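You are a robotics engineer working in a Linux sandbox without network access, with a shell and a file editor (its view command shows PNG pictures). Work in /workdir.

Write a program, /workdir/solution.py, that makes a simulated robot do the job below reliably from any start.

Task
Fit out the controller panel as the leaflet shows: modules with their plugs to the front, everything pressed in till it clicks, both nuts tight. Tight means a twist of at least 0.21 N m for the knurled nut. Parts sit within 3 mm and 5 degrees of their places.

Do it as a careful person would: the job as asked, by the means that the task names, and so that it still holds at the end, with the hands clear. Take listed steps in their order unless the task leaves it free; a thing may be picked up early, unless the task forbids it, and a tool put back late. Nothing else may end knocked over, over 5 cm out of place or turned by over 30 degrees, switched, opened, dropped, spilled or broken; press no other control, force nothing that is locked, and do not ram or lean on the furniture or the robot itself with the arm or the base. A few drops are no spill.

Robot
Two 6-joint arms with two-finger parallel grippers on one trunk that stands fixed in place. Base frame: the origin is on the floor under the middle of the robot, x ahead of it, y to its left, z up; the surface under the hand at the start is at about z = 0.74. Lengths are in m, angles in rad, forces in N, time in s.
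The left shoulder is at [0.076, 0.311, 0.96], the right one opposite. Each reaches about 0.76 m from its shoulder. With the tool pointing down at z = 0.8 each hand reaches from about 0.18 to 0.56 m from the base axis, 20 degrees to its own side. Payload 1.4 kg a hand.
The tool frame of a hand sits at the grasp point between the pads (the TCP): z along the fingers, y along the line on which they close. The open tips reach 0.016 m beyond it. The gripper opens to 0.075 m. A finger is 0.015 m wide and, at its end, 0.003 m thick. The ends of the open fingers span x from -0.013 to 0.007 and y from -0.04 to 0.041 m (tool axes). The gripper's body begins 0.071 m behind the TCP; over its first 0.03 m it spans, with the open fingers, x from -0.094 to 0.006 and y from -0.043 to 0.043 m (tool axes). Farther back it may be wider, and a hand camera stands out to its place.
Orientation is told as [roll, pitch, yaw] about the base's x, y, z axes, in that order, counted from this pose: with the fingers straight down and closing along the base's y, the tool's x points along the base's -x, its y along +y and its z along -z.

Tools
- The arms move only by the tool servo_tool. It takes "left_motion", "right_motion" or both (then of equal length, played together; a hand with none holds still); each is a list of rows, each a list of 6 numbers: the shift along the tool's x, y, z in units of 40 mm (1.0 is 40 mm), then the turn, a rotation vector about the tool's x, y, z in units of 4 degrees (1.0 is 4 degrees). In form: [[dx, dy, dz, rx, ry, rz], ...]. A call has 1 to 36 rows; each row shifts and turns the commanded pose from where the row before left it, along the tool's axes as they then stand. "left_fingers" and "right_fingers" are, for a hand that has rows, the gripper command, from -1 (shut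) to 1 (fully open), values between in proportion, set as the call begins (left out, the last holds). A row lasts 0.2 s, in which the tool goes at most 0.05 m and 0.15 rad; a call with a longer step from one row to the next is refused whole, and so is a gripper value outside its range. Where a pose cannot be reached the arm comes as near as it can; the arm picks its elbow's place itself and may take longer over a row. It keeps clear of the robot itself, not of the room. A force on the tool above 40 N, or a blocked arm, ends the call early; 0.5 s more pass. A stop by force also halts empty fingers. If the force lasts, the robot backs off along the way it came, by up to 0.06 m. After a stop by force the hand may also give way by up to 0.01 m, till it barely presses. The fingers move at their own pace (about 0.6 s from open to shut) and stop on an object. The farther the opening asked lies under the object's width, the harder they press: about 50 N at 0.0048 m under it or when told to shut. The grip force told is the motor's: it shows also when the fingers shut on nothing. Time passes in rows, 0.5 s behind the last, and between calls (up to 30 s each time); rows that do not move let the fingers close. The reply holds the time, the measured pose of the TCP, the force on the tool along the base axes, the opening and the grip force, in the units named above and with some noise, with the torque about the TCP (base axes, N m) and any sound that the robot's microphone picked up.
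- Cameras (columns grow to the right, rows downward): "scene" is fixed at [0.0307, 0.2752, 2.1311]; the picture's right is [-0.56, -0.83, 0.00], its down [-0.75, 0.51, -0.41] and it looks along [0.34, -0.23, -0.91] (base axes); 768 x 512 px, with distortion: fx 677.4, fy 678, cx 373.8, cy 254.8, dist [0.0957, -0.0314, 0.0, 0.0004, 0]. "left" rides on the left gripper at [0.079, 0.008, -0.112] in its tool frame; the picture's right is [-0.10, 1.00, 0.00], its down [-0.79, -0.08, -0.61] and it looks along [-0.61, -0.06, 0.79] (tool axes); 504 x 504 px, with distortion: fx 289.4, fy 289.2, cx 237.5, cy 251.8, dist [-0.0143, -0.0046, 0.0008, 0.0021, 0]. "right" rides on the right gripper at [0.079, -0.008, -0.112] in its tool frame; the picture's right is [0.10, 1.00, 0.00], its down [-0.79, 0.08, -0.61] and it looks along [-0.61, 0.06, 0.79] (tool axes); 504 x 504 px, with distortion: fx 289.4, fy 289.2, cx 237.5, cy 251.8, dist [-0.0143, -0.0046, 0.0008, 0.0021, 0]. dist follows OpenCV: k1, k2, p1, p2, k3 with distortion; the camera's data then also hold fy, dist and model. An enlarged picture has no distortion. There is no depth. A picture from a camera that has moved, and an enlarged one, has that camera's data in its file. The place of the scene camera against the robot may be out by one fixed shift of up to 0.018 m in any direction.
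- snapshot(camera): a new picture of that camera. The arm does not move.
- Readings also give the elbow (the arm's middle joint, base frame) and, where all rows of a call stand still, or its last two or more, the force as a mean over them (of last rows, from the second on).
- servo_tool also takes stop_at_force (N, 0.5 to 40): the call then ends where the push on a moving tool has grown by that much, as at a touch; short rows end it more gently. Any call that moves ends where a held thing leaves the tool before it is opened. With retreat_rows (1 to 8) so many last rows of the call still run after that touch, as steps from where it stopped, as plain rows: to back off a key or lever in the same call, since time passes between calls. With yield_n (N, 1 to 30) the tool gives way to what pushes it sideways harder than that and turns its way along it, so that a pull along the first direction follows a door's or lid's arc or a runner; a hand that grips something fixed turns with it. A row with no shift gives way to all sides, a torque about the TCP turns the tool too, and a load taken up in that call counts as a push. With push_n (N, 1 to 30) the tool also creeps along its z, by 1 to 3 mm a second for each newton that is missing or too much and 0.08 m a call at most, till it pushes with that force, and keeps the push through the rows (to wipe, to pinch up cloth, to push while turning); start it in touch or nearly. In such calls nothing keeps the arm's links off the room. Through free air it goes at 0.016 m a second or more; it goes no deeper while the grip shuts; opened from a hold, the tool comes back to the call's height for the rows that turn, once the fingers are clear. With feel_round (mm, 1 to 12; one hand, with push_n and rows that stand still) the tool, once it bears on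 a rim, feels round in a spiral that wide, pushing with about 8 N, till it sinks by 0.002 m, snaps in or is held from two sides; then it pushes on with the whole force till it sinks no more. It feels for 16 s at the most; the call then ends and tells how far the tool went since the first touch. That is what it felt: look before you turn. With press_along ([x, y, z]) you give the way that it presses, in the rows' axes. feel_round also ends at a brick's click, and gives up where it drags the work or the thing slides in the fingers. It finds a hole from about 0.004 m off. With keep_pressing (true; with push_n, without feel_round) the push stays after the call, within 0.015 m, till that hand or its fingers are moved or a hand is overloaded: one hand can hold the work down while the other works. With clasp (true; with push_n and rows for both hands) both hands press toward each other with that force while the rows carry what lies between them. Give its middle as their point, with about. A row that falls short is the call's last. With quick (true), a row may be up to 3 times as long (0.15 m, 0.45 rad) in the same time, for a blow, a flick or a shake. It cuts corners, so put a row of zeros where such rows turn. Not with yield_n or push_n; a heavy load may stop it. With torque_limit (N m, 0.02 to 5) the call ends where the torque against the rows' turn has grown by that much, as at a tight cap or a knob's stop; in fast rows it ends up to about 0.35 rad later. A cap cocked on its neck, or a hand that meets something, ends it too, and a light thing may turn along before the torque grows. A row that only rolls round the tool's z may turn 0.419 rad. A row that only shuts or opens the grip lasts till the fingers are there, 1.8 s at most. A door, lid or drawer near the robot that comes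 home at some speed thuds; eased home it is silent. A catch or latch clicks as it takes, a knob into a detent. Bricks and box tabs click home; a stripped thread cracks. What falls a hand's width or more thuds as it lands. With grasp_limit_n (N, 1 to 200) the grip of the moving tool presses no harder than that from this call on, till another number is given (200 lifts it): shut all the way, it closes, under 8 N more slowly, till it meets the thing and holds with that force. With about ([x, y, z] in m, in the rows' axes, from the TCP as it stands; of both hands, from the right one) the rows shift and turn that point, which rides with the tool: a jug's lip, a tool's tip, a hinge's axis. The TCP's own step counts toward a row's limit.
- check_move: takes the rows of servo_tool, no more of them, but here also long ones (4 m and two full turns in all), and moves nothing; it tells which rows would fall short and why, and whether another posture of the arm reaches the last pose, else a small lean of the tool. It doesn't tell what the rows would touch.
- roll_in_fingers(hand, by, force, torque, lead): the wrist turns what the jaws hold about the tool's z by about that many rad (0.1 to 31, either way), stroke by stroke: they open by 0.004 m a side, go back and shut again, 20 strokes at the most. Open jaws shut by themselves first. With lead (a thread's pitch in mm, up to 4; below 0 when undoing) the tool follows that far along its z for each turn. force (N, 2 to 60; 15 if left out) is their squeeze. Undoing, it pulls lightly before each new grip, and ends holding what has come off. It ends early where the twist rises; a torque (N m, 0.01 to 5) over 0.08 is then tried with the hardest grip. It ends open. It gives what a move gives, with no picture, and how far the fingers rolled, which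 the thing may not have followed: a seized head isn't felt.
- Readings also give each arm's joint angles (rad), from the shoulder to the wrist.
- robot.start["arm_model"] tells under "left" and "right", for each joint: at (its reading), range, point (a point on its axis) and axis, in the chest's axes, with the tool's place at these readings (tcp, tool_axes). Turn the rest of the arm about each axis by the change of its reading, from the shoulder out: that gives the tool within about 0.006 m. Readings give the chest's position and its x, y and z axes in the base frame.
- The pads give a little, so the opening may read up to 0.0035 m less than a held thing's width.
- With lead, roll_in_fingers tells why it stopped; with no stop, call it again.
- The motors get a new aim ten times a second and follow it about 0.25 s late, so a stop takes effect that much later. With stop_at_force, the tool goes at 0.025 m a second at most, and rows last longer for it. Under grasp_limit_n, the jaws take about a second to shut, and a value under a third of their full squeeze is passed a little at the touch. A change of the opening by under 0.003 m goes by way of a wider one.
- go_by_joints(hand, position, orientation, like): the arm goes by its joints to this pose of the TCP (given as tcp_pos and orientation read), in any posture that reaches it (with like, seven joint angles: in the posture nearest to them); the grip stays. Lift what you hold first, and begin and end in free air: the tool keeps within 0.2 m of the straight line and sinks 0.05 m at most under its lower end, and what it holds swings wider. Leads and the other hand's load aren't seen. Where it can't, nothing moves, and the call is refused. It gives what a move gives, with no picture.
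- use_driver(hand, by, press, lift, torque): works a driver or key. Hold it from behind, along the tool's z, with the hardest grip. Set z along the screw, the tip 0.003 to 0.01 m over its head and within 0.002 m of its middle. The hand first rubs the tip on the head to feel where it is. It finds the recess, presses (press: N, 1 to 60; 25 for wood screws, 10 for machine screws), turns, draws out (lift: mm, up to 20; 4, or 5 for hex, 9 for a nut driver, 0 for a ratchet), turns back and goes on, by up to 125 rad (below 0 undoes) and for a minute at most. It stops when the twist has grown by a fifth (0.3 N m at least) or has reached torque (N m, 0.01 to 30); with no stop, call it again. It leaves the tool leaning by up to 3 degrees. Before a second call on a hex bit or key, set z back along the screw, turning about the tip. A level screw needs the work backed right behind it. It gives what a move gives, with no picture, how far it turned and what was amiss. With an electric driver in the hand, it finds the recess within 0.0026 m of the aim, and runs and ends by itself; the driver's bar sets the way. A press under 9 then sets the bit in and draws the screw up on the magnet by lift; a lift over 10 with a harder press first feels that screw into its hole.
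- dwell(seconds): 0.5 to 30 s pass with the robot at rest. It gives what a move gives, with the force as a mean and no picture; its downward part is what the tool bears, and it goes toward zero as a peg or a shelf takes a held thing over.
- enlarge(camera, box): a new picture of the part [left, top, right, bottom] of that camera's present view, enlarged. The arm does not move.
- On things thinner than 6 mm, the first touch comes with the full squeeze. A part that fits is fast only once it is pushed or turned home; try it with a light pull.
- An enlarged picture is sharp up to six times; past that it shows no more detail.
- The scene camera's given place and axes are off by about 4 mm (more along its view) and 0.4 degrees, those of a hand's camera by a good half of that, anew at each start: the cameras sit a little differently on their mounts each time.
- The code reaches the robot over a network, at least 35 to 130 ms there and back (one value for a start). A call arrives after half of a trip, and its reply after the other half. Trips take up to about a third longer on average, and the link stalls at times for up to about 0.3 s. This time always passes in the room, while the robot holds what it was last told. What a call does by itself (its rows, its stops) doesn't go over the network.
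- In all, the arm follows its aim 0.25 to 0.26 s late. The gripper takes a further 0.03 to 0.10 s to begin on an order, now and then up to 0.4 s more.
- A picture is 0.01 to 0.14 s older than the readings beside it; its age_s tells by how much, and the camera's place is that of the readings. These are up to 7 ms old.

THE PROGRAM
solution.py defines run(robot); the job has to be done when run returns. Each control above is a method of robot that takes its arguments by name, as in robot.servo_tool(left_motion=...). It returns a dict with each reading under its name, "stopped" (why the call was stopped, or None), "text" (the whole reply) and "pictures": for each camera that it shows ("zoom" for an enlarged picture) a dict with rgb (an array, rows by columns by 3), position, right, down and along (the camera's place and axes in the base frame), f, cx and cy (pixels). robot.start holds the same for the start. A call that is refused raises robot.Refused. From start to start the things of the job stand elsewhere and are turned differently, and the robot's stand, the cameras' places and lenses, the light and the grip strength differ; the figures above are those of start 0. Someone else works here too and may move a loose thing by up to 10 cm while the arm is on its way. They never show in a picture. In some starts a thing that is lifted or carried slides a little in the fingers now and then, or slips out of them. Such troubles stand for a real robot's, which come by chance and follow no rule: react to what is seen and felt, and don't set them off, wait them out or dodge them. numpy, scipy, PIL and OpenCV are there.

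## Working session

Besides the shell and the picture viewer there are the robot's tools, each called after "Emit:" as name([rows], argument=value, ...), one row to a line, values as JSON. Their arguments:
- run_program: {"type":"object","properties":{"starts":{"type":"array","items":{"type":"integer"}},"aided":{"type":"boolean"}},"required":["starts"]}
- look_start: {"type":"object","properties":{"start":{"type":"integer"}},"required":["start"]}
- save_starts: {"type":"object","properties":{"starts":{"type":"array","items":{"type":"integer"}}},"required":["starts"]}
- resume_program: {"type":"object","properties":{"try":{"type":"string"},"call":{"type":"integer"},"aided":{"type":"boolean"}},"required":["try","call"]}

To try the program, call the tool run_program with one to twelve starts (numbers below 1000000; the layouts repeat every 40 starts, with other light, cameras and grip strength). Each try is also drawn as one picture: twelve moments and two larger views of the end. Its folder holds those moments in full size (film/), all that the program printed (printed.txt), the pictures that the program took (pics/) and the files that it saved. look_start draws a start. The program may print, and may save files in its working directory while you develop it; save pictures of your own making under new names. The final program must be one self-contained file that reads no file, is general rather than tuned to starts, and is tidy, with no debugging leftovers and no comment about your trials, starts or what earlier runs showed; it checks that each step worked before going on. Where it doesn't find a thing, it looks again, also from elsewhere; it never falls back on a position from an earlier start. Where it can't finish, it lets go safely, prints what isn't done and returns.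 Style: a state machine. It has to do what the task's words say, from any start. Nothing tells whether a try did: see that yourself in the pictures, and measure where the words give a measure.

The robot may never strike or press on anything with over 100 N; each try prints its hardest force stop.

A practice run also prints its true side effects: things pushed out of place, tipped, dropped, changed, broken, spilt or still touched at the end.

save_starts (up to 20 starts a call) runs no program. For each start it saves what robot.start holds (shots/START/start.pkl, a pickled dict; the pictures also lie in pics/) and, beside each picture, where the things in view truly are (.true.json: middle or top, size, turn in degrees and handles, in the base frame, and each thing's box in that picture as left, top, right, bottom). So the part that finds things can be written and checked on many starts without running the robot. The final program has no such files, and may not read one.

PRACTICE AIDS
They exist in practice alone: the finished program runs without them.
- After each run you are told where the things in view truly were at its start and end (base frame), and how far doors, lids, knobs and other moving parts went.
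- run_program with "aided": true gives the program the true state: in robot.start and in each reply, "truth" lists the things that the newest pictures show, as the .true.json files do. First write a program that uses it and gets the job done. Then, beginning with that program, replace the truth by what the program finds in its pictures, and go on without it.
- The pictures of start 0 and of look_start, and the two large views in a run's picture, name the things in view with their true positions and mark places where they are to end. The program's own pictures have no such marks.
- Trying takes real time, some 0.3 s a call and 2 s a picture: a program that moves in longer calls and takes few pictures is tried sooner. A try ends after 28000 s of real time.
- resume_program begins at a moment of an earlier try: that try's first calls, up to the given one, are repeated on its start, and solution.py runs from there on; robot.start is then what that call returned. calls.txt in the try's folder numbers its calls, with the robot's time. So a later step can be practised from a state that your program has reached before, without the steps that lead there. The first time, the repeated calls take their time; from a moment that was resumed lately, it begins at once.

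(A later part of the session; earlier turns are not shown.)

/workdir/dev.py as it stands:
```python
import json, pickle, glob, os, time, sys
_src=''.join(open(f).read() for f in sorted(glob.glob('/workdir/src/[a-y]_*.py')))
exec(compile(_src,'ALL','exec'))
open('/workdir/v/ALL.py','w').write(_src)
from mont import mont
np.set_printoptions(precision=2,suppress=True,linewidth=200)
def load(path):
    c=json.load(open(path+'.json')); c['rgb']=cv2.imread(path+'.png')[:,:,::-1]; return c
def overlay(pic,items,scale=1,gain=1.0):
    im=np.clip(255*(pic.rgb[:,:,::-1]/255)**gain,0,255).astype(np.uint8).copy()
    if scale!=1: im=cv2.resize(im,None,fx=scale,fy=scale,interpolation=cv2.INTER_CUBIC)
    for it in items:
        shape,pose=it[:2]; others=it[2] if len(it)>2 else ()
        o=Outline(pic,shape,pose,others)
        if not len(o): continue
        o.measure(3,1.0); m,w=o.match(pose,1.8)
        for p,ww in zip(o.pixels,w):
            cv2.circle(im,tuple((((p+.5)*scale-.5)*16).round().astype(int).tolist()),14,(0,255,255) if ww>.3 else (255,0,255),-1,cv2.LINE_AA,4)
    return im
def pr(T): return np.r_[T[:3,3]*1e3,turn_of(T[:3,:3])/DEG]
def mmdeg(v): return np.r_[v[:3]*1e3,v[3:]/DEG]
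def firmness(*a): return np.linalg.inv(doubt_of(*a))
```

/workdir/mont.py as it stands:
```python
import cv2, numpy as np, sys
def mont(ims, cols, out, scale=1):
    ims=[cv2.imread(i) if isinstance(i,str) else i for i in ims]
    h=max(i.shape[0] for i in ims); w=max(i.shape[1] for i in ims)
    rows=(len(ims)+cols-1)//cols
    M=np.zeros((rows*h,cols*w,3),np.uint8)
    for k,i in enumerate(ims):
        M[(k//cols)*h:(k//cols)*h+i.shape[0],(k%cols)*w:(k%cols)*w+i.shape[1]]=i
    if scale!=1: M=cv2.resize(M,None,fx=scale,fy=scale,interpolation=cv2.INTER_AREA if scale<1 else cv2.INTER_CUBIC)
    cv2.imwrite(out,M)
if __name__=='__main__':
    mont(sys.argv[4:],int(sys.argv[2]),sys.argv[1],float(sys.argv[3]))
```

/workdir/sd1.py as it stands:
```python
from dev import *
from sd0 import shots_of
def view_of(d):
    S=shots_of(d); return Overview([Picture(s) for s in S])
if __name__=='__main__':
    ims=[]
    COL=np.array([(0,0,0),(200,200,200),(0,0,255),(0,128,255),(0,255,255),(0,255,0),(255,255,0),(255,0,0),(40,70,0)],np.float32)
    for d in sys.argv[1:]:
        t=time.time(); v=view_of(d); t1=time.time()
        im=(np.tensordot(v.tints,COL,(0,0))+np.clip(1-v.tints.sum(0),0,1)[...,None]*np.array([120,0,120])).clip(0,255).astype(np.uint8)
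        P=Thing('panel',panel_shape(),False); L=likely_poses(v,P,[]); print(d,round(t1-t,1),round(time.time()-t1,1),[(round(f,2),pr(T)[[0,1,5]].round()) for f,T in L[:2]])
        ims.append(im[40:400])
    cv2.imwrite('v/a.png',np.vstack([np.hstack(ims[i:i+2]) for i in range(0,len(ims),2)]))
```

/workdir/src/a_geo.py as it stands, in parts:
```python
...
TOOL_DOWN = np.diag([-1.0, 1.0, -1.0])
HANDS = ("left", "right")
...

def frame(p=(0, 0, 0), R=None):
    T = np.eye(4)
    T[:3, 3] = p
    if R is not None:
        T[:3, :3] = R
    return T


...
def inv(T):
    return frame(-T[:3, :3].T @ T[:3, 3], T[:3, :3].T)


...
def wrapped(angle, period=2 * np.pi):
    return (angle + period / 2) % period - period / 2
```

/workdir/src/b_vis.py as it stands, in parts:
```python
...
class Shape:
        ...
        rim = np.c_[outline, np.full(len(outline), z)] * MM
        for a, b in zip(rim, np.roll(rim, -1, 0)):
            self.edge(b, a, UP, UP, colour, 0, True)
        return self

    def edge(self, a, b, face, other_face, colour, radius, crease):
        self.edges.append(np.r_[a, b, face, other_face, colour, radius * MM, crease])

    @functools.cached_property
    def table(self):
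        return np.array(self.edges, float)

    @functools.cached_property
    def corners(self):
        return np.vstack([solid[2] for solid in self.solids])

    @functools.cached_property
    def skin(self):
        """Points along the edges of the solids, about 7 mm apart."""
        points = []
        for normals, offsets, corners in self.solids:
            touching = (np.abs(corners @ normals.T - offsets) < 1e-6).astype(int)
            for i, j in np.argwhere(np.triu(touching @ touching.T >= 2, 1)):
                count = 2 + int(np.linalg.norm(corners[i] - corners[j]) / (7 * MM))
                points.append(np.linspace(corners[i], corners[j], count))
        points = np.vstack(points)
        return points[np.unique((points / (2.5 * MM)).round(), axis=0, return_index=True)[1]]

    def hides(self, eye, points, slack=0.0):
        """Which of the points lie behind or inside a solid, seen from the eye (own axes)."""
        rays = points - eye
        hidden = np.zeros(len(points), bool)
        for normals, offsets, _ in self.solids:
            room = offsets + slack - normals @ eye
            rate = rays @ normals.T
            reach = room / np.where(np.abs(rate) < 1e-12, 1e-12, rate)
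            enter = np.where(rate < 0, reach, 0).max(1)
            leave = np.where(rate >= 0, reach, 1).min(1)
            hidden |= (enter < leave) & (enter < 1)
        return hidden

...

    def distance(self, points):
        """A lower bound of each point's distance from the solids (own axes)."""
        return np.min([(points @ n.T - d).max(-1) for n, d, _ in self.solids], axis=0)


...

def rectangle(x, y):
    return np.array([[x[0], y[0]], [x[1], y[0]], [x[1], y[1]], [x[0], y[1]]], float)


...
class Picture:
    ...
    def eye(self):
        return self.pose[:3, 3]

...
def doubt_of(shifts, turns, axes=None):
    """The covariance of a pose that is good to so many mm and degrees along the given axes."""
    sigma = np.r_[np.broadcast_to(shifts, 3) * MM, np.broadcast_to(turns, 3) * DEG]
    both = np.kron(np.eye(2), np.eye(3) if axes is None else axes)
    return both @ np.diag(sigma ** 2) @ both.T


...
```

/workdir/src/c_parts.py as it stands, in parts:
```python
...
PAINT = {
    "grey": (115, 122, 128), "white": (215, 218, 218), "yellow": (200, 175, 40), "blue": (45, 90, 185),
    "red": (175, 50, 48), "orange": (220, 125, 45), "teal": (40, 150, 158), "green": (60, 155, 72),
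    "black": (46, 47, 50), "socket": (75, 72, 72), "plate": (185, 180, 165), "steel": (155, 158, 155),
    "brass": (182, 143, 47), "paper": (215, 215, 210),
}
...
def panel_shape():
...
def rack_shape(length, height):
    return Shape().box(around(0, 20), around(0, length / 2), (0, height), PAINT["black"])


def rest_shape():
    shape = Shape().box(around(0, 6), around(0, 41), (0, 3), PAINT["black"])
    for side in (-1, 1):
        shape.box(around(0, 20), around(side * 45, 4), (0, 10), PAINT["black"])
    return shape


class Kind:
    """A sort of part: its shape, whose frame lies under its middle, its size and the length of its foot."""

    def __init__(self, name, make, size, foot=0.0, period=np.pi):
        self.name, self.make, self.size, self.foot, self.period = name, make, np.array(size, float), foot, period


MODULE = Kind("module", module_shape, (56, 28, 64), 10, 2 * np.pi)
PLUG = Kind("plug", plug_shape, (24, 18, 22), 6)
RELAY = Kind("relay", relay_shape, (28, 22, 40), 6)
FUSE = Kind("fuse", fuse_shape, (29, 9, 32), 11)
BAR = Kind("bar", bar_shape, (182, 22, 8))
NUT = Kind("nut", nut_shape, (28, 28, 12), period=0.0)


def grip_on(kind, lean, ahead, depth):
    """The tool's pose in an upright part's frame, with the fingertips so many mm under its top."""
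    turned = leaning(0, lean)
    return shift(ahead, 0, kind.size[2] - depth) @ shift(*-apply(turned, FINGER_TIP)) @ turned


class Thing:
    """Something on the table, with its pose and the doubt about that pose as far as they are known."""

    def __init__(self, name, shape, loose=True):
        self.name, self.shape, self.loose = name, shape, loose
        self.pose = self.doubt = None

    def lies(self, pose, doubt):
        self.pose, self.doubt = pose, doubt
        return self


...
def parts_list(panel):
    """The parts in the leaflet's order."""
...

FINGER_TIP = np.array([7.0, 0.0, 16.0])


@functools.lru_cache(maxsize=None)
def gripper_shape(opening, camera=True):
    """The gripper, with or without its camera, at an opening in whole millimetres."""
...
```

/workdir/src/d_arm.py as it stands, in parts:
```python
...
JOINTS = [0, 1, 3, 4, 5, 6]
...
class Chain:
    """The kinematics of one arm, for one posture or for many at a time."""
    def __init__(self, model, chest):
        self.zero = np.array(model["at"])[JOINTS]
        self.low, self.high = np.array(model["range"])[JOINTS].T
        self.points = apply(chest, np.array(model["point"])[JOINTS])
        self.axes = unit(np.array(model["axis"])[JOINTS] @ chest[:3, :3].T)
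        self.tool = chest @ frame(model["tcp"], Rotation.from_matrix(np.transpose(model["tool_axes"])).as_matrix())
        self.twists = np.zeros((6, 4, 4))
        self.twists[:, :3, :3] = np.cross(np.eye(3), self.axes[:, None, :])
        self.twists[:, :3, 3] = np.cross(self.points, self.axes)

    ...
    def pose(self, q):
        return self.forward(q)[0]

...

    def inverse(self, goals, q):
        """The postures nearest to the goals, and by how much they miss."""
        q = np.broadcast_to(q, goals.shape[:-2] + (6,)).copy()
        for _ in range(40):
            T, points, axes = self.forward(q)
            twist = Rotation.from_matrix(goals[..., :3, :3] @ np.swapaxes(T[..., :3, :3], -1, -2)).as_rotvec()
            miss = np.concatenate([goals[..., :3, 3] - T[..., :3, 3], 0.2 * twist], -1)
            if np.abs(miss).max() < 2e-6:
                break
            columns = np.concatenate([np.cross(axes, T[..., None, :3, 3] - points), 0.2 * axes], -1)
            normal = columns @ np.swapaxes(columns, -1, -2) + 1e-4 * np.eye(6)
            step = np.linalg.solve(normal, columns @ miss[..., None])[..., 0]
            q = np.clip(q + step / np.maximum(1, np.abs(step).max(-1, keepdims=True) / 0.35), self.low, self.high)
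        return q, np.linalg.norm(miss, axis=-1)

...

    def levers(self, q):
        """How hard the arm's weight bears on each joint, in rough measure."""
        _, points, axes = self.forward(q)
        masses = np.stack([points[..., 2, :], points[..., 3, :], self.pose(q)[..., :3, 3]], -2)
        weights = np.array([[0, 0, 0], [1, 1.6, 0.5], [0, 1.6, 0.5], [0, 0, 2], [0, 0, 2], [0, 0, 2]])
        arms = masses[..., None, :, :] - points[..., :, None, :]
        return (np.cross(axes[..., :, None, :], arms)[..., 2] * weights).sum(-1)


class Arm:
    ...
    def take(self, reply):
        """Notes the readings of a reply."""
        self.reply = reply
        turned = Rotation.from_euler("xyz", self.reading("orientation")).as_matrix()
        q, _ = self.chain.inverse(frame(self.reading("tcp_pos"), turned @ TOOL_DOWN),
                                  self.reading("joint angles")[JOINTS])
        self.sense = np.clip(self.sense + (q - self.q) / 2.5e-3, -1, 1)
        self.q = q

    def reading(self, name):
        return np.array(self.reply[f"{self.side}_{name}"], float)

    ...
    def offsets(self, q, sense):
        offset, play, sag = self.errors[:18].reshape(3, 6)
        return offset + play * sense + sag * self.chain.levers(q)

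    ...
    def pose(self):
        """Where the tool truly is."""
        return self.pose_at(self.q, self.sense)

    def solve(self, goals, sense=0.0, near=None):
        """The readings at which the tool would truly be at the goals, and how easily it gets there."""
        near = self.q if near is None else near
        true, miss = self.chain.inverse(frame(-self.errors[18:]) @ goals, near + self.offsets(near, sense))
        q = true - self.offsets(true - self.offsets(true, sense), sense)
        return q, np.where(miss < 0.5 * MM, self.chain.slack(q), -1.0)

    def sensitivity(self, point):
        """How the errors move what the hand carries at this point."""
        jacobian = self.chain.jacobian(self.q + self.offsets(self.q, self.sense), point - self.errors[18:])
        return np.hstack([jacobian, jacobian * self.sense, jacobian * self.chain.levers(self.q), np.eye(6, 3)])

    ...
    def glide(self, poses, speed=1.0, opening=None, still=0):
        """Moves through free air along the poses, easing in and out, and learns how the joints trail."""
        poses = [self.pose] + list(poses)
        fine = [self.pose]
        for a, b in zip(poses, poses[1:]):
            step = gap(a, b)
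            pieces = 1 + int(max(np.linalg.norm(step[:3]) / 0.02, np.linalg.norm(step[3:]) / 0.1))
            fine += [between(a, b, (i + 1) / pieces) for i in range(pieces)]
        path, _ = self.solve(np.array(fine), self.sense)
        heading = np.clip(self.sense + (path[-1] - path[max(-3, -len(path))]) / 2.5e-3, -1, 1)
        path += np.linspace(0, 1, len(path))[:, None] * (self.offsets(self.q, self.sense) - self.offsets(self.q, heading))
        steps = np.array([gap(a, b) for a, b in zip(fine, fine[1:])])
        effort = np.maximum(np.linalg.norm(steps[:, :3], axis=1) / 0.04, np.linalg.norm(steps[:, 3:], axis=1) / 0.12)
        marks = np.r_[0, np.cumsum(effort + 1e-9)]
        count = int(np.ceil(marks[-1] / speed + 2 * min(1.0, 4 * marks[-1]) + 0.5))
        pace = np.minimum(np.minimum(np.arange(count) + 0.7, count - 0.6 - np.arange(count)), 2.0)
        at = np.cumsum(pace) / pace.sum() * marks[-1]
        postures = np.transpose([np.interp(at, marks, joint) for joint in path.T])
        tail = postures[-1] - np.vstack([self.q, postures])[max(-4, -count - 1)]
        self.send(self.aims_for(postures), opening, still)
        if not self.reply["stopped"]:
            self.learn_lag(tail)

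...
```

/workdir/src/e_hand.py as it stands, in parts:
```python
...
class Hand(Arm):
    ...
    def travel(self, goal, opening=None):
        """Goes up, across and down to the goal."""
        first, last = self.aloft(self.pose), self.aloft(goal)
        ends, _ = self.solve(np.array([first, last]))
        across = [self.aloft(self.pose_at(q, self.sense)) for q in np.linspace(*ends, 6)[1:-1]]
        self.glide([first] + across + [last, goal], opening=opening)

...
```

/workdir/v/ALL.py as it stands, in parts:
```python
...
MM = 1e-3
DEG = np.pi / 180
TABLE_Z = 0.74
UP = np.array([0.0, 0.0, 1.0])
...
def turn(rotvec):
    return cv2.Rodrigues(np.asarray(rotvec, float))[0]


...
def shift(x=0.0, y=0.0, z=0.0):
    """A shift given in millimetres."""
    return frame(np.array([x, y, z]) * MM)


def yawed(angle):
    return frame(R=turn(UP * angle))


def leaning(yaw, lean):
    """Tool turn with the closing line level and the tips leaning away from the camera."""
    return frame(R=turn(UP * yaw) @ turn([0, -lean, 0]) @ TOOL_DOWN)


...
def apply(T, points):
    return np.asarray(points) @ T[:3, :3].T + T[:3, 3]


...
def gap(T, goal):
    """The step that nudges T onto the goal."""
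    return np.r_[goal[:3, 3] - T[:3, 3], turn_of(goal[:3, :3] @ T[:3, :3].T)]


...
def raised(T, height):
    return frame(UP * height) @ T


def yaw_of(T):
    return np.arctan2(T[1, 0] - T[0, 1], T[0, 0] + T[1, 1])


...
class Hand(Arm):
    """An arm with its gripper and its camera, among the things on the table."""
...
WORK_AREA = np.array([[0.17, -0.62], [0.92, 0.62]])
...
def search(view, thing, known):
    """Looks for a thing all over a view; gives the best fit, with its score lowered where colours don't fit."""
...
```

View /workdir/v/a.png

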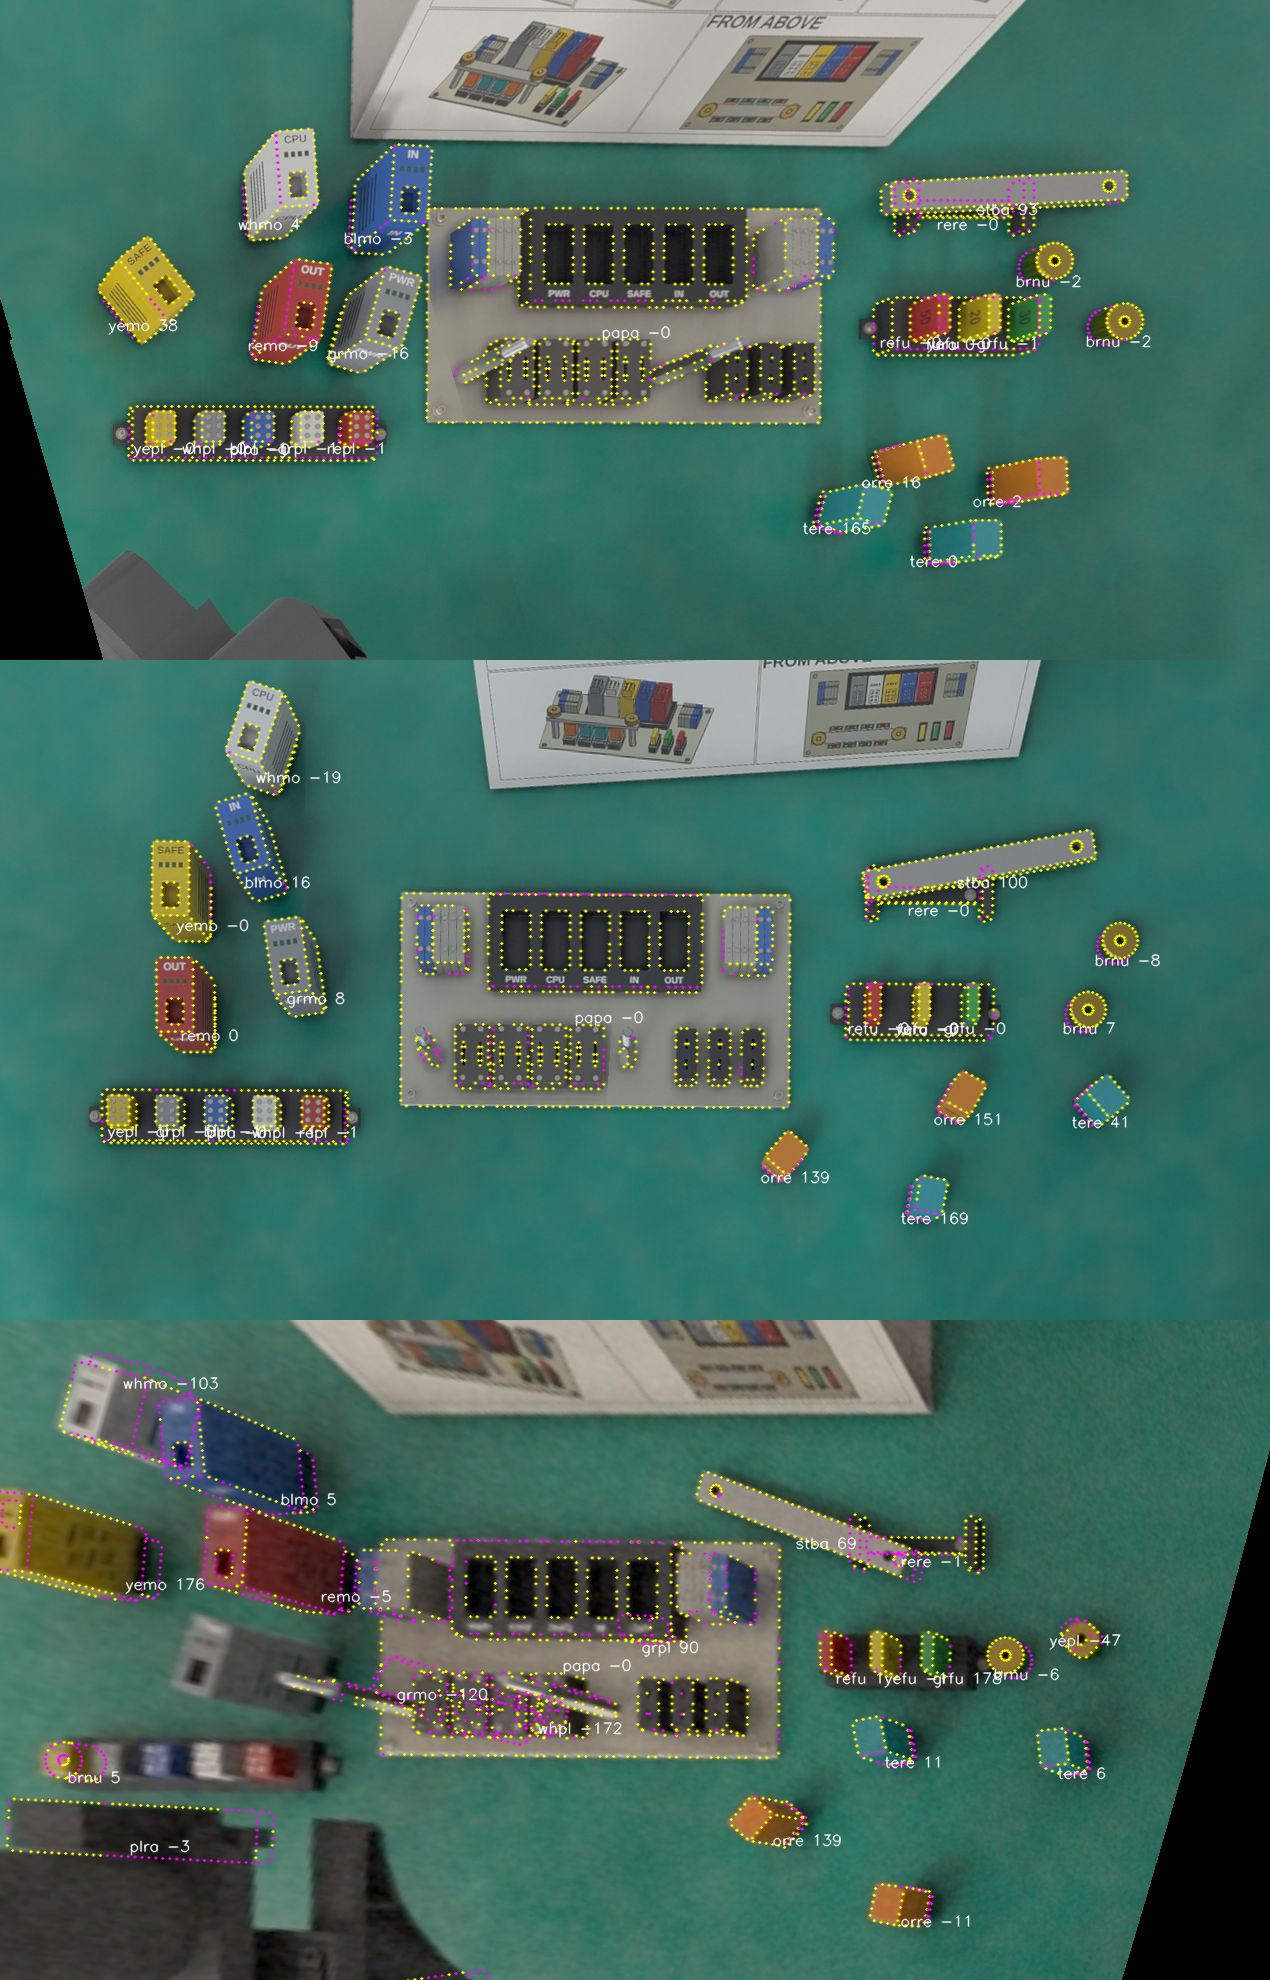

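```bash
cd /workdir && cp -r src v/src_009 && python - <<'E'
s=open('src/d_arm.py').read()
a=s.index('    def inverse(self, goals, q):'); b=s.index('    def levers(self, q):')
s=s[:a]+'''    def inverse(self, goals):
        """The postures with the elbow up that reach the goals, or that stretch toward them."""
        base, shoulder, elbow, wrist = self.points[:4]
        upright, across, _, _, hinge, spindle = self.axes
        moved = goals @ inv(self.tool)
        R = moved[..., :3, :3]
        centre = R @ self.centre + moved[..., :3, 3] - base
        swing = angle_about(upright, self.centre - base, centre)
        pointing = turned_about(upright, -swing, R @ spindle)
        side = np.sign(np.cross(hinge, spindle) @ across)
        nod = side * (np.arcsin(np.clip(pointing @ across, -1, 1)) - np.arcsin(spindle @ across))
        pitch = angle_about(across, turned_about(hinge, nod, spindle), pointing)
        level = (turned_about(upright, swing, across)[..., None, :] @ R)[..., 0, :]
        roll = angle_about(spindle, level, turned_about(hinge, -nod, across))
        reach = (turned_about(upright, -swing, centre) + base - shoulder
                 - turned_about(across, pitch, self.centre - wrist))
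        upper, lower = elbow - shoulder, wrist - elbow
        cosine = (((reach * reach).sum(-1) - upper @ upper - lower @ lower)
                  / (2 * np.linalg.norm(upper) * np.linalg.norm(lower)))
        fold = np.arccos(np.clip(cosine, -1, 1)) - angle_about(across, upper, lower)
        lift = angle_about(across, upper + turned_about(across, fold, lower), reach)
        middle = (self.low + self.high) / 2
        return middle + wrapped(self.zero + np.stack([swing, lift, fold, pitch - lift - fold, nod, roll], -1) - middle)

    def slack(self, q):
        """How far (rad) a posture is from the joints' ends and from a straight elbow."""
        return np.minimum(np.minimum(q - self.low, self.high - q).min(-1), (q[..., 2] - self.straight - 0.2) / 2)

'''+s[b:]
s=s.replace('''        self.twists = np.zeros((6, 4, 4))
''','''        self.centre = self.points[5] + self.axes[5] * ((self.points[4] - self.points[5]) @ self.axes[5])
        self.straight = self.zero[2] - angle_about(self.axes[1], *np.diff(self.points[1:4], axis=0))
        self.twists = np.zeros((6, 4, 4))
''')
s=s.replace('''        q, _ = self.chain.inverse(frame(self.reading("tcp_pos"), turned @ TOOL_DOWN),
                                  self.reading("joint angles")[JOINTS])
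''','''        q = self.chain.inverse(frame(self.reading("tcp_pos"), turned @ TOOL_DOWN))
''')
a=s.index('    def solve(self'); b=s.index('    def sensitivity(')
s=s[:a]+'''    def solve(self, goals, sense=0.0):
        """The readings at which the tool would truly be at the goals, or as near as the joints allow."""
        true = self.chain.inverse(frame(-self.errors[18:]) @ goals)
        true[..., 2] = np.maximum(true[..., 2], self.chain.straight + 0.15)
        q = true - self.offsets(true - self.offsets(true, sense), sense)
        return np.clip(q, self.chain.low + 0.02, self.chain.high - 0.02)

    def slack(self, goals):
        """How easily the tool gets to the goals; below 0 where it doesn't."""
        return self.chain.slack(self.chain.inverse(frame(-self.errors[18:]) @ goals))

'''+s[b:]
s=s.replace("path, _ = self.solve(","path = self.solve(")
open('src/d_arm.py','w').write(s)
s=open('src/e_hand.py').read()
s=s.replace("ends, _ = self.solve(","ends = self.solve(")
open('src/e_hand.py','w').write(s)
s=open('src/a_geo.py').read()
s=s.replace('''def frame(p''','''def turned_about(axis, angle, v):
    angle = np.asarray(angle)[..., None]
    along = (v @ axis)[..., None] * axis
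    return along + (v - along) * np.cos(angle) + np.cross(axis, v) * np.sin(angle)


def angle_about(axis, u, v):
    """The turn about the axis that takes u toward v."""
    return np.arctan2(np.cross(u, v) @ axis, (u * v).sum(-1) - (u @ axis) * (v @ axis))


def frame(p''')
open('src/a_geo.py','w').write(s)
E
cat > t1.py <<'E'
from dev import *
for n in (0,5,11):
  st=pickle.load(open(f'shots/{n}/start.pkl','rb'))
  for side in HANDS:
    c=Chain(st['arm_model'][side],frame(st['chest position']))
    rng=np.random.default_rng(0); q=rng.uniform(c.low+.1,c.high-.1,(5000,6)); q[:,0]*=.4; q[:,1]=rng.uniform(-.2,1.4,5000); q[:,2]=rng.uniform(.3,2,5000)
    T=c.pose(q); t=time.time(); q2=c.inverse(T); t=time.time()-t
    e=np.linalg.norm((c.pose(q2)-T)[:,:3,3],axis=1)*1e3
    print(n,side,round(t,3),np.percentile(np.abs(q2-q).max(1),[50,95,99])*1e3,np.percentile(e,[50,95,99]),c.straight,np.linalg.norm(c.centre-c.points[3]),np.linalg.norm(np.diff(c.points[1:4],axis=0),axis=1)*1e3, (inv(c.tool)@np.r_[c.centre,1])*1e3)
E
python t1.py
```

```text
0 left 0.004 [0.08 0.52 2.44] [0.02 0.03 0.04] 0.24036795716341963 0.07407069347495909 [264.04 252.17] [ -44.04    0.01 -166.32 1000.  ]
0 right 0.004 [0.17 1.09 4.03] [0.03 0.05 0.06] 0.24021885921877373 0.07400377584087049 [263.96 252.2 ] [ -44.01    0.03 -166.34 1000.  ]
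5 left 0.004 [0.07 0.48 4.36] [0.02 0.04 0.04] 0.23999696938599935 0.07395454499232923 [264.02 252.25] [ -44.08    0.   -166.32 1000.  ]
5 right 0.004 [0.03 0.29 2.95] [0.01 0.01 0.02] 0.2405058654272556 0.07406050854431413 [264.   252.13] [ -43.94    0.06 -166.3  1000.  ]
11 left 0.004 [0.03 0.28 2.62] [0.01 0.01 0.01] 0.2400902163404457 0.07400996177565572 [264.02 252.29] [ -44.03    0.06 -166.32 1000.  ]
11 right 0.004 [0.1  0.66 2.31] [0.02 0.04 0.04] 0.24014439206150717 0.07405708170813277 [263.99 252.3 ] [ -44.     0.  -166.3 1000. ]
```

```bash
cd /workdir && python - <<'E'
s=open('src/b_vis.py').read()
a=s.index('    @functools.cached_property\n    def skin'); b=s.index('    def hides(')
s=s[:a]+'''    @functools.cached_property
    def skin(self):
        """Points all over the solids, closer together on the small ones."""
        skin = []
        for _, _, corners in self.solids:
            spacing = np.clip(np.linalg.norm(np.ptp(corners, axis=0)) / 14, 3 * MM, 9 * MM)
            shares = np.array([(i, j, 16 - i - j) for i in range(17) for j in range(17 - i)]) / 16
            points = (shares @ corners[ConvexHull(corners).simplices]).reshape(-1, 3)
            cells = (points / (spacing * np.array([1, 0.5, 1]))).round()
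            skin += [corners, points[np.unique(cells, axis=0, return_index=True)[1]]]
        return np.vstack(skin)

'''+s[b:]
a=s.index('    def distance(self'); b=s.index('def rectangle(')
s=s[:a].rstrip()+'\n\n\n'+s[b:]
open('src/b_vis.py','w').write(s)
s=open('src/c_parts.py').read()
a=s.index('def grip_on('); b=s.index('class Thing:')
s=s[:a]+s[b:]
s=s.replace('''FINGER_TIP = np.array([7.0, 0.0, 16.0])
''','''FINGER_TIP = np.array([7.0, 0.0, 16.0])
PAD = np.array([(x, 0, z) for x in np.arange(-23, 7.1, 1.5) for z in np.arange(-14, 16.1, 1.5)
                if x > max(-15 + 0.91 * (z - 3.7), -15 + 0.6 * (z - 3.7))])
''')
open('src/c_parts.py','w').write(s)
E
cat > src/g_plan.py <<'E'


# ---------------------------------------------------------------- planning a move

class Terrain:
    """The heights of the things on the table, each grown by a few margins."""

    MARGINS = (0, 2, 5, 12)

    def __init__(self, things):
        heights = np.zeros((np.ptp(WORK_AREA, axis=0) / MM).astype(int), np.uint8)
        solids = [apply(thing.pose, solid[2]) for thing in things if thing.pose is not None
                  for solid in thing.shape.solids]
        for points in sorted(solids, key=lambda points: points[:, 2].max()):
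            hull = cv2.convexHull(np.round((points[:, :2] - WORK_AREA[0])[:, ::-1] / MM * 8).astype(np.int32))
            cv2.fillConvexPoly(heights, hull, round((points[:, 2].max() - TABLE_Z) / MM), cv2.LINE_8, 3)
        heights = cv2.erode(heights, np.ones((2, 2)))
        discs = [cv2.getStructuringElement(cv2.MORPH_ELLIPSE, (2 * m + 1, 2 * m + 1)) for m in self.MARGINS]
        self.heights = [cv2.dilate(heights, disc) for disc in discs]

    def crowding(self, poses, points):
        """For each pose, into how many of the margins the points reach."""
        counts = [np.zeros(0, int)]
        last = np.array(self.heights[0].shape) - 1
        for first in range(0, len(poses), 300):
            some = poses[first:first + 300, :3]
            places = np.float32((some[..., :3] @ points.T + some[..., 3:] - np.r_[WORK_AREA[0], TABLE_Z][:, None]) / MM)
            pose, point = np.nonzero(places[:, 2] < self.heights[0].max() + 6)
            x, y, z = places[pose, :, point].T
            cells = (x + 1).astype(int).clip(0, last[0]), (y + 1).astype(int).clip(0, last[1])
            counts.append(sum(np.bincount(pose[z < heights[cells] + np.where(heights[cells] > 0, margin / 3, 0) - 0.3],
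                                          minlength=len(some)) > 0
                              for margin, heights in zip(self.MARGINS, self.heights)))
        return np.concatenate(counts)


class Grips:
    """Ways to grip a part: the tool's poses in the part's frame before and after the fingers shut."""

    def __init__(self, rows):
        self.rows = rows
        self.entry, self.held = (np.reshape([row[i] for row in rows], (-1, 4, 4)) for i in (0, 1))
        self.span, self.width, self.cost = (np.array([row[i] for row in rows], float) for i in (2, 3, 4))

    def only(self, indices):
        return Grips([self.rows[i] for i in indices])


def upward_axis(pose):
    axis = np.abs(pose[2, :3]).argmax()
    return tuple(np.eye(3)[axis] * np.sign(pose[2, axis]))


@functools.lru_cache(maxsize=None)
def grips_of(kind, up, fine=True):
    """The grips on a part that lies with this axis upward; the coarse ones are enough for looking ahead."""
    body = kind.make(PAINT["grey"]).solids[0][2]
    level = np.roll(up, 1)
    rows = []
    for heading in np.arange(0, 360, 15 if kind is NUT else 90) * DEG:
        forward = turned_about(np.array(up), heading, level)
        box = frame(body.mean(0), np.c_[forward, np.cross(up, forward), up])
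        length, width, height = np.ptp(apply(inv(box), body), axis=0) / MM
        depths = [depth for depth in kind.depths if depth < height + 6] or [height - 1]
        if width > 60:
            continue
        for lean in range(-60, 71, 5 if fine else 15):
            tool = leaning(0, lean * DEG)
            x, _, z = apply(tool, PAD).T
            for depth in depths if fine else depths[::2]:
                lift = height / 2 - depth - z.min()
                touching = np.abs(z + lift) < height / 2
                for ahead in np.array([0, -0.15, -0.3, 0.15] if fine and kind is not NUT else [0]) * length:
                    forth = ahead - x[touching].mean()
                    area = (touching & (np.abs(x + forth) < length / 2)).sum() * 1.5 ** 2
                    cost = ((max(depths) - depth) / 6 + abs(ahead) / 10 + abs(lean - 20) / 40 + max(0, 140 - area) / 60)
                    for skew in kind.skews if fine else [0]:
                        span = min(width / np.cos(skew * DEG) + 2 * min(depth, height) * abs(np.tan(skew * DEG)), 62)
                        entry, held = (box @ shift(ahead) @ yawed(angle) @ shift(forth - ahead, 0, lift) @ tool
                                       for angle in (skew * DEG, 0))
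                        rows.append((entry, held, round(span), round(width), cost + abs(skew) / 12, (heading, lean)))
    return Grips(rows)


class Move:
    """One hand takes a part with a grip and brings it to a target, which is its seat or a stand on the table."""

    def __init__(self, hand, part, grip, target, final, cost):
        self.hand, self.part, self.target, self.final, self.cost = hand, part, target, final, cost
        self.entry, self.held, self.span, self.width = grip[:4]


def strain(hand, poses, openings, terrain):
    """How awkward each tool pose is; endless where it is out of reach or the gripper would hit something."""
    openings = np.broadcast_to(openings, poses.shape[:-2])
    slack = np.minimum(hand.slack(poses), hand.slack(raised(poses, 40 * MM)) + 0.03)
    cost = np.where(slack > 0.05, 8 * np.maximum(0.25 - slack, 0), np.inf)
    for opening in np.unique(openings[np.isfinite(cost)]):
        shape = gripper_shape(round(opening))
        these = np.isfinite(cost) & (openings == opening)
        cost[these] += np.where((poses[these][:, 2, :3] @ shape.corners.T).min(1) + poses[these][:, 2, 3]
                                < TABLE_Z, np.inf, 0)
        these &= np.isfinite(cost)
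        cost[these] += np.array([0, 0.2, 0.8, 2, np.inf])[terrain.crowding(poses[these], shape.skin)]
    return cost


def seats_of(part):
    """The poses in which the hand may leave a part at its place, with what each costs."""
    if part.kind is NUT:
        return np.array([raised(part.goal, 16 * MM) @ yawed(yaw * DEG) for yaw in range(0, 360, 10)]), np.zeros(36)
    seats = [(np.eye(4), 0)]
    if part.kind is MODULE:
        seats += [(shift(z=6) @ frame(R=turn([roll * DEG, 0, 0])), 1.5) for roll in (-4.5, 4.5)]
    else:
        seats += [(shift(z=8), 0.3)] if part.kind is BAR else [(shift(z=2.5), 1.5)]
        seats += [(seat @ yawed(np.pi), cost) for seat, cost in seats]
    return np.array([part.goal @ seat for seat, _ in seats]), np.array([cost for _, cost in seats])


def seating_cost(hand, part, held, widths, terrain):
    """For each seat and each grip, how awkward it is to leave the part there."""
    seats, costs = seats_of(part)
    cost = strain(hand, seats[:, None] @ held, widths + 2, terrain) + costs[:, None]
    if part.kind is NUT:
        cost = np.max([np.roll(cost, step, axis=0) for step in range(10)], axis=0)
    return seats, cost


def stands_for(part, terrain, any_way):
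    """Poses on the free table near the robot in which a part can be put down."""
    turns = [(0, 0, 0)] if part.kind is not FUSE else []
    if any_way and part.kind.foot:
        turns += [(90, 0, 0), (-90, 0, 0), (0, 90, 0), (0, -90, 0)]
    stands = [frame((x, y, TABLE_Z - (part.shape.corners @ R.T)[:, 2].min()), turn(UP * yaw * DEG) @ R)
              for R in (turn(np.array(rotvec) * DEG) for rotvec in turns)
              for x in (0.36, 0.43) for y in np.linspace(-0.24, 0.24, 5)
              for yaw in range(0, 360, 30 if part.kind.period else 360)]
    stands = np.reshape(stands, (-1, 4, 4))
    footprint = part.shape.skin[::4]
    return stands[terrain.crowding(stands + np.outer(np.r_[UP, 0], (0, 0, 0, 0.2 * MM)), footprint) == 0]


class Planner:
    """Finds the next move that brings a part nearer to its seat, among the other things as they lie."""

    def __init__(self, hands, part, things):
        self.hands, self.part = hands, part
        self.terrain = Terrain([thing for thing in things if thing is not part])

    def takes(self, hand, grips):
        return grips.cost + strain(hand, self.part.pose @ grips.entry, grips.span + 8, self.terrain)

    def to_seat(self):
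        """The best move straight to the seat, if there is one."""
        moves = []
        for hand in self.hands:
            grips = grips_of(self.part.kind, upward_axis(self.part.pose))
            seats, _ = seats_of(self.part)
            grips = grips.only(np.flatnonzero((hand.slack(seats[:, None] @ grips.held) > 0.05).any(0)))
            taking = self.takes(hand, grips)
            grips, taking = grips.only(np.flatnonzero(np.isfinite(taking))), taking[np.isfinite(taking)]
            seats, seating = seating_cost(hand, self.part, grips.held, grips.width, self.terrain)
            moves += self.cheapest(hand, grips, seats, taking + seating, True)
        return min(moves, key=lambda move: move.cost, default=None)

    def cheapest(self, hand, grips, targets, costs, final):
        if not np.isfinite(costs).any():
            return []
        target, grip = np.unravel_index(costs.argmin(), costs.shape)
        return [Move(hand, self.part, grips.rows[grip], targets[target], final, costs.min())]

    @functools.lru_cache(maxsize=2)
    def stands(self, any_way):
        """The stands, and for each what the way on from there to the seat costs."""
        stands = stands_for(self.part, self.terrain, any_way)
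        grips = Grips([row for up in {upward_axis(stand) for stand in stands}
                       for row in grips_of(self.part.kind, up, False).rows])
        onward = np.full(len(stands), np.inf)
        links = [(grips.cost + strain(hand, stands[:, None] @ grips.held, grips.span + 8, self.terrain),
                  seating_cost(hand, self.part, grips.held, grips.width, self.terrain)[1].min(0))
                 for hand in self.hands]
        for _ in range(3):
            for handling, seating in links:
                rest = np.minimum(seating, 5 + (handling + onward[:, None]).min(0, initial=np.inf))
                onward = np.minimum(onward, (handling + rest).min(1, initial=np.inf))
        return stands, onward

    def to_stand(self, any_way):
        """The best move to a stand from which the part can go on, if there is one."""
        stands, onward = self.stands(any_way)
        stands, onward = stands[np.isfinite(onward)], onward[np.isfinite(onward)]
        moves = []
        for hand in self.hands:
            grips = grips_of(self.part.kind, upward_axis(self.part.pose))
            taking = self.takes(hand, grips)
            best = {grips.rows[i][5]: i for i in np.argsort(-taking) if np.isfinite(taking[i])}
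            grips, taking = grips.only(best.values()), taking[list(best.values())]
            leaving = strain(hand, stands[:, None] @ grips.held, grips.span + 8, self.terrain)
            moves += self.cheapest(hand, grips, stands, 4 + taking + leaving + 0.7 * onward[:, None], False)
        return min(moves, key=lambda move: move.cost, default=None)

    def next_move(self):
        return self.to_seat() or self.to_stand(False) or self.to_stand(True)
E
python - <<'E'
s=open('/workdir/src/c_parts.py').read()
a=s.index('class Kind:'); b=s.index('class Thing:')
s=s[:a]+'''class Kind:
    """A sort of part: its shape, whose frame lies under its middle, and the turn after which it looks the same.

    The depths are those under its top to which the fingertips may go, and the skews those angles (degrees)
    by which the fingers may come down askew and turn it as they shut.
    """

    def __init__(self, name, make, size, foot, period, depths, skews=(0,)):
        self.name, self.make, self.size, self.foot, self.period = name, make, np.array(size, float), foot, period
        self.depths, self.skews = depths, skews


MODULE = Kind("module", module_shape, (56, 28, 64), 10, 2 * np.pi, (20, 17, 14), (0, -20, 20))
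PLUG = Kind("plug", plug_shape, (24, 18, 22), 6, np.pi, (13.5, 11))
RELAY = Kind("relay", relay_shape, (28, 22, 40), 6, np.pi, (20, 17, 14, 11))
FUSE = Kind("fuse", fuse_shape, (29, 9, 32), 11, np.pi, (17, 14, 7.5))
BAR = Kind("bar", bar_shape, (182, 22, 8), 0, np.pi, (13, 10, 6.5), (0, -15, 15, -30, 30, -45, 45))
NUT = Kind("nut", nut_shape, (28, 28, 12), 0, 0, (10.5,))


'''+s[b:]
open('/workdir/src/c_parts.py','w').write(s)
E
cat > feas.py <<'E'
from dev import *
class Rb: pass
def world(n):
    r=Rb(); r.start=pickle.load(open(f'shots/{n}/start.pkl','rb')); T=json.load(open(f'shots/{n}/pics/000_scene.true.json'))['things']
    panel=Thing('panel',panel_shape(),False).lies(frame([.574,.030,.74]),doubt_of(.15,.07)); parts=parts_list(panel)
    def P(t,z=.74): return frame([*t['centre'][:2],z])@yawed((t['yaw']+90)*DEG)
    D=doubt_of((2.5,2.5,.3),(.3,.3,3))
    for p,nm in zip(parts,('power','processor','safety','input','output')):
        for t in T:
            if t['name'].startswith(nm): p.lies(P(t),D)
    for p in parts[5:10]: p.lies(frame([.48,dict(red=.249,white=.287,blue=.325,grey=.363,yellow=.401)[p.colour],.743]),D)
    R=[t for t in T if 'relay' in t['name']]
    for p,t in zip([parts[i] for i in (10,11,13,12)],R): p.lies(P(t),D)
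    for p in parts[14:17]: p.lies(frame([.565,dict(red=-.187,yellow=-.225,green=-.263)[p.colour],.743]),D)
    for t in T:
        if 'bar' in t['name']: parts[17].lies(frame([*t['centre'][:2],t['centre'][2]-.004])@yawed(t['yaw']*DEG),D)
    rng=np.random.default_rng(n)
    for p,y in zip(parts[18:],(-.34,-.39)): p.lies(frame([rng.uniform(.5,.78),y,.74]),D)
    fix=[Thing('plug rack',rack_shape(192,9),False).lies(frame([.48,.325,.74]),D),Thing('fuse rack',rack_shape(114,14),False).lies(frame([.565,-.225,.74]),D),Thing('rest',rest_shape(),False).lies(frame([.657,-.2,.74]),D)]
    return r,panel,parts,[panel]+parts+fix
def desc(m):
    if m is None: return 'NONE'
    T=m.part.pose@m.entry; G=m.target@m.held; lean=lambda T:np.degrees(np.arccos(-T[2,2])); hd=lambda T:np.degrees(np.arctan2(-T[0,1],T[1,1]))
    tip=apply(m.held,FINGER_TIP*MM)/MM
    return f"{m.hand.side[0]}{lean(T):.0f}@{hd(T):.0f}>{hd(G):.0f} a{tip[0]:.0f}d{m.part.kind.size[2]-tip[2]:.0f}"+(f" sk{np.degrees(np.linalg.norm(gap(m.entry,m.held)[3:])):.0f}" if not np.allclose(m.entry,m.held) else '')+('' if m.final else f' ST({m.target[0,3]:.2f},{m.target[1,3]:.2f})')+f' c{m.cost:.1f}'
if __name__=='__main__':
  sel=eval(sys.argv[2]) if len(sys.argv)>2 else range(20)
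  for n in eval(sys.argv[1]):
    r,panel,parts,things=world(n); H=[Hand(r,s,things) for s in HANDS]; out=[]; t=time.time()
    for i,p in enumerate(parts):
        if p.pose is not None and i in sel:
            o=f'{i}({p.pose[0,3]:.2f},{p.pose[1,3]:.2f},{yaw_of(p.pose)/DEG:.0f})' if p.kind in(MODULE,BAR,NUT) else f'{i}'
            for k in range(3):
                m=Planner(H,p,things).next_move(); o+=' '+desc(m)
                if m is None or m.final: break
                p.pose=m.target
            out.append(o)
        p.pose=p.goal
    print(n,' | '.join(out),f'{time.time()-t:.0f}s',flush=True)
E
python feas.py "[0,5]"
```

```text
0 0(0.55,0.25,17) l35@17>-0 a0d20 c0.4 | 1(0.75,0.30,-20) l55@0>-0 a-2d20 sk20 c7.2 | 2(0.67,0.42,-7) l45@-7>-0 a1d14 c4.0 | 3(0.65,0.30,15) l50@15>-0 a5d20 c4.3 | 4(0.61,0.35,-13) l55@-13>-0 a7d20 c4.6 | 5 l35@-0>-0 a-1d14 c0.8 | 6 l40@-0>-0 a-0d14 c0.9 | 7 l40@-0>-0 a-0d14 c1.0 | 8 l45@-0>-0 a1d14 c1.0 | 9 l50@-0>-0 a2d14 c1.2 | 10 l35@-67>-90 a-0d20 c0.6 | 11 l25@-108>-90 a0d20 c0.3 | 12 r50@68>90 a0d20 c0.9 | 13 r40@96>90 a0d20 c1.0 | 14 r20@-0>-0 a-4d17 c0.0 | 15 r20@-0>-0 a-4d17 c0.2 | 16 r20@-0>-0 a-4d17 c0.2 | 17(0.67,-0.26,-88) r50@-43>90 a3d13 sk45 c5.2 | 18(0.68,-0.34,0) r40@-0>-0 a-0d11 ST(0.36,-0.12) c5.0 l20@-0>-0 a-4d10 c0.3 | 19(0.58,-0.39,0) r35@60>80 a-1d10 c0.8 4s
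5 0(0.56,0.25,-16) l35@-16>-0 a0d20 c0.4 | 1(0.66,0.32,4) l45@4>-0 a1d14 c3.9 | 2(0.58,0.42,39) l45@39>-0 a1d14 c4.0 | 3(0.65,0.23,-3) l50@-3>-0 a5d20 c4.3 | 4(0.56,0.31,-8) l55@-8>-0 a7d20 c4.6 | 5 l35@-0>-0 a-1d14 c0.8 | 6 l40@-0>-0 a-0d14 c0.9 | 7 l40@-0>-0 a-0d14 c1.0 | 8 l45@-0>-0 a1d14 c1.0 | 9 l50@-0>-0 a2d14 c1.2 | 10 l40@-74>-90 a-0d20 c0.8 | 11 l35@-104>-90 a-0d20 c0.6 | 12 r50@91>90 a0d20 c0.9 | 13 r40@94>90 a0d20 c1.0 | 14 r20@-0>-0 a-4d17 c0.0 | 15 r20@-0>-0 a-4d17 c0.2 | 16 r20@-0>-0 a-4d17 c0.2 | 17(0.67,-0.26,-87) r50@-42>90 a3d13 sk45 c5.2 | 18(0.73,-0.34,0) r55@-0>-0 a3d10 ST(0.36,-0.12) c5.1 l20@-0>-0 a-4d10 c0.3 | 19(0.73,-0.39,0) r55@-0>60 a3d10 c1.1 3s
```

```bash
cd /workdir && python feas.py "range(20)" "[0,1,2,3,4,10,11,12,13,17,18,19]" > v/feas.txt; python - <<'E'
for l in open('/workdir/v/feas.txt'):
    n,rest=l.split(' ',1); P=rest.split(' | ')
    print(n,' | '.join(p for p in P if 'NONE' in p or p.startswith('17') or ('ST' in p and not p.startswith('18')) or 'sk' in p), P[-1].split()[-1])
E
```

```text
0 1(0.75,0.30,-20) l55@0>-0 a-2d20 sk20 c7.2 | 17(0.67,-0.26,-88) r50@-43>90 a3d13 sk45 c5.2 2s
1 17(0.67,-0.25,-128) r55@37>90 a-3d10 sk15 c3.5 | 19(0.77,-0.39,0) NONE 2s
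 2s
2 17(0.67,-0.23,-87) r50@48>90 a-3d13 sk45 c5.2 2s
3 1(0.76,0.28,-18) l60@2>-0 a8d17 sk20 c7.3 | 17(0.68,-0.27,-79) r50@-49>90 a3d13 sk30 c4.7 2s
4 17(0.77,-0.22,-97) NONE 2s
5 17(0.67,-0.26,-87) r50@-42>90 a3d13 sk45 c5.2 2s
6 17(0.64,-0.23,-91) r55@59>90 a-2d6 sk30 c6.2 2s
7 17(0.67,-0.26,-88) r50@-43>90 a3d13 sk45 c5.1 2s
8 17(0.68,-0.25,-97) r55@38>90 a-4d13 sk45 c5.1 | 19(0.78,-0.39,0) NONE 2s
 2s
9 1(0.78,0.32,-26) l70@-6>-0 a10d14 sk20 c7.8 | 17(0.66,-0.27,-94) r50@56>90 a-3d13 sk30 c4.9 2s
10 17(0.70,-0.25,-83) r50@-38>90 a1d10 sk45 c6.9 | 18(0.77,-0.34,0) NONE 2s
11 17(0.65,-0.23,-91) r50@59>90 a-1d6 sk30 c6.3 2s
12 17(0.67,-0.15,-111) r50@54>90 a-3d13 sk15 c3.4 | 19(0.77,-0.39,0) NONE 2s
 2s
13 17(0.67,-0.27,-87) r50@-42>90 a3d13 sk45 c5.2 2s
14 1(0.78,0.32,20) l60@-0>-0 a-9d17 sk20 c8.9 | 17(0.67,-0.25,-94) r55@41>90 a-4d13 sk45 c5.1 2s
15 17(0.66,-0.25,-90) r55@45>90 a-4d13 sk45 c5.1 2s
16 17(0.66,-0.24,-85) r55@50>90 a-4d13 sk45 c5.1 2s
17 17(0.69,-0.28,-101) r50@49>90 a-3d13 sk30 c5.1 2s
18 17(0.71,-0.25,-99) r50@36>90 a-1d6 sk45 c8.1 2s
19 17(0.71,-0.22,-94) r50@41>90 a-1d6 sk45 c8.2 2s
```

```bash
cd /workdir && cat > t1.py <<'E'
from sd1 import *
from feas import world
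for n in range(20):
    v=view_of(f'shots/{n}'); r,panel,parts,things=world(n)
    T=json.load(open(f'shots/{n}/pics/000_scene.true.json'))['things']
    # align by fuses
    off=[]
    for p in parts[14:17]:
        f=search(v,p,[things[-2]])
        if f.score>.5 and np.linalg.norm(f.pose[:2,3]-p.pose[:2,3])<.05: off.append(p.pose[:2,3]-f.pose[:2,3])
    if off: v.pose=frame([*np.median(off,0),0])@v.pose
    known=[t for t in things if t.pose is not None and t not in parts[18:]]; o=[]
    for p in parts[18:]:
        f=search(v,p,known)
        if f.pose is not None: p.pose=f.pose; known.append(p); o.append(f'({f.pose[0,3]:.3f},{f.pose[1,3]:.3f}) r{np.hypot(f.pose[0,3]-.06,f.pose[1,3]+.3)-.02:.3f} s{f.score:.2f}')
    print(n,len(off),*o)
E
python t1.py
```

```text
0 2 (0.563,-0.337) r0.484 s0.80 (0.730,-0.378) r0.655 s0.72
1 3 (0.564,-0.359) r0.488 s0.54 (0.677,-0.378) r0.601 s0.51
2 3 (0.641,-0.387) r0.568 s0.80 (0.432,-0.306) r0.352 s0.87
3 2 (0.630,-0.385) r0.557 s0.82 (0.576,-0.360) r0.499 s0.81
4 3 (0.563,-0.349) r0.486 s0.61 (0.633,-0.331) r0.554 s0.57
5 3 (0.615,-0.299) r0.535 s0.62 (0.567,-0.354) r0.490 s0.59
6 3 (0.558,-0.309) r0.478 s0.42 (0.784,-0.070) r0.740 s0.24
7 3 (0.556,-0.372) r0.481 s0.77 (0.611,-0.283) r0.531 s0.75
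8 3 (0.439,-0.240) r0.364 s0.57 (0.618,-0.323) r0.538 s0.50
9 2 (0.430,-0.244) r0.355 s0.82 (0.594,-0.330) r0.515 s0.77
10 3 (0.555,-0.346) r0.477 s0.52 (0.544,-0.396) r0.474 s0.52
11 3 (0.592,-0.303) r0.512 s0.50 (0.749,-0.265) r0.670 s0.42
12 2 (0.569,-0.310) r0.489 s0.74 (0.582,-0.370) r0.507 s0.73
13 1 (0.564,-0.369) r0.489 s0.71 (0.617,-0.294) r0.537 s0.68
14 3 (0.548,-0.352) r0.471 s0.79 (0.726,-0.275) r0.646 s0.75
15 2 (0.551,-0.350) r0.473 s0.72 (0.704,-0.376) r0.629 s0.71
16 2 (0.429,-0.293) r0.349 s0.76 (0.677,-0.379) r0.602 s0.75
17 2 (0.568,-0.322) r0.488 s0.50 (0.541,-0.400) r0.471 s0.42
18 3 (0.665,-0.384) r0.590 s0.71 (0.554,-0.350) r0.477 s0.45
19 2 (0.596,-0.391) r0.523 s0.80 (0.539,-0.370) r0.464 s0.79
```

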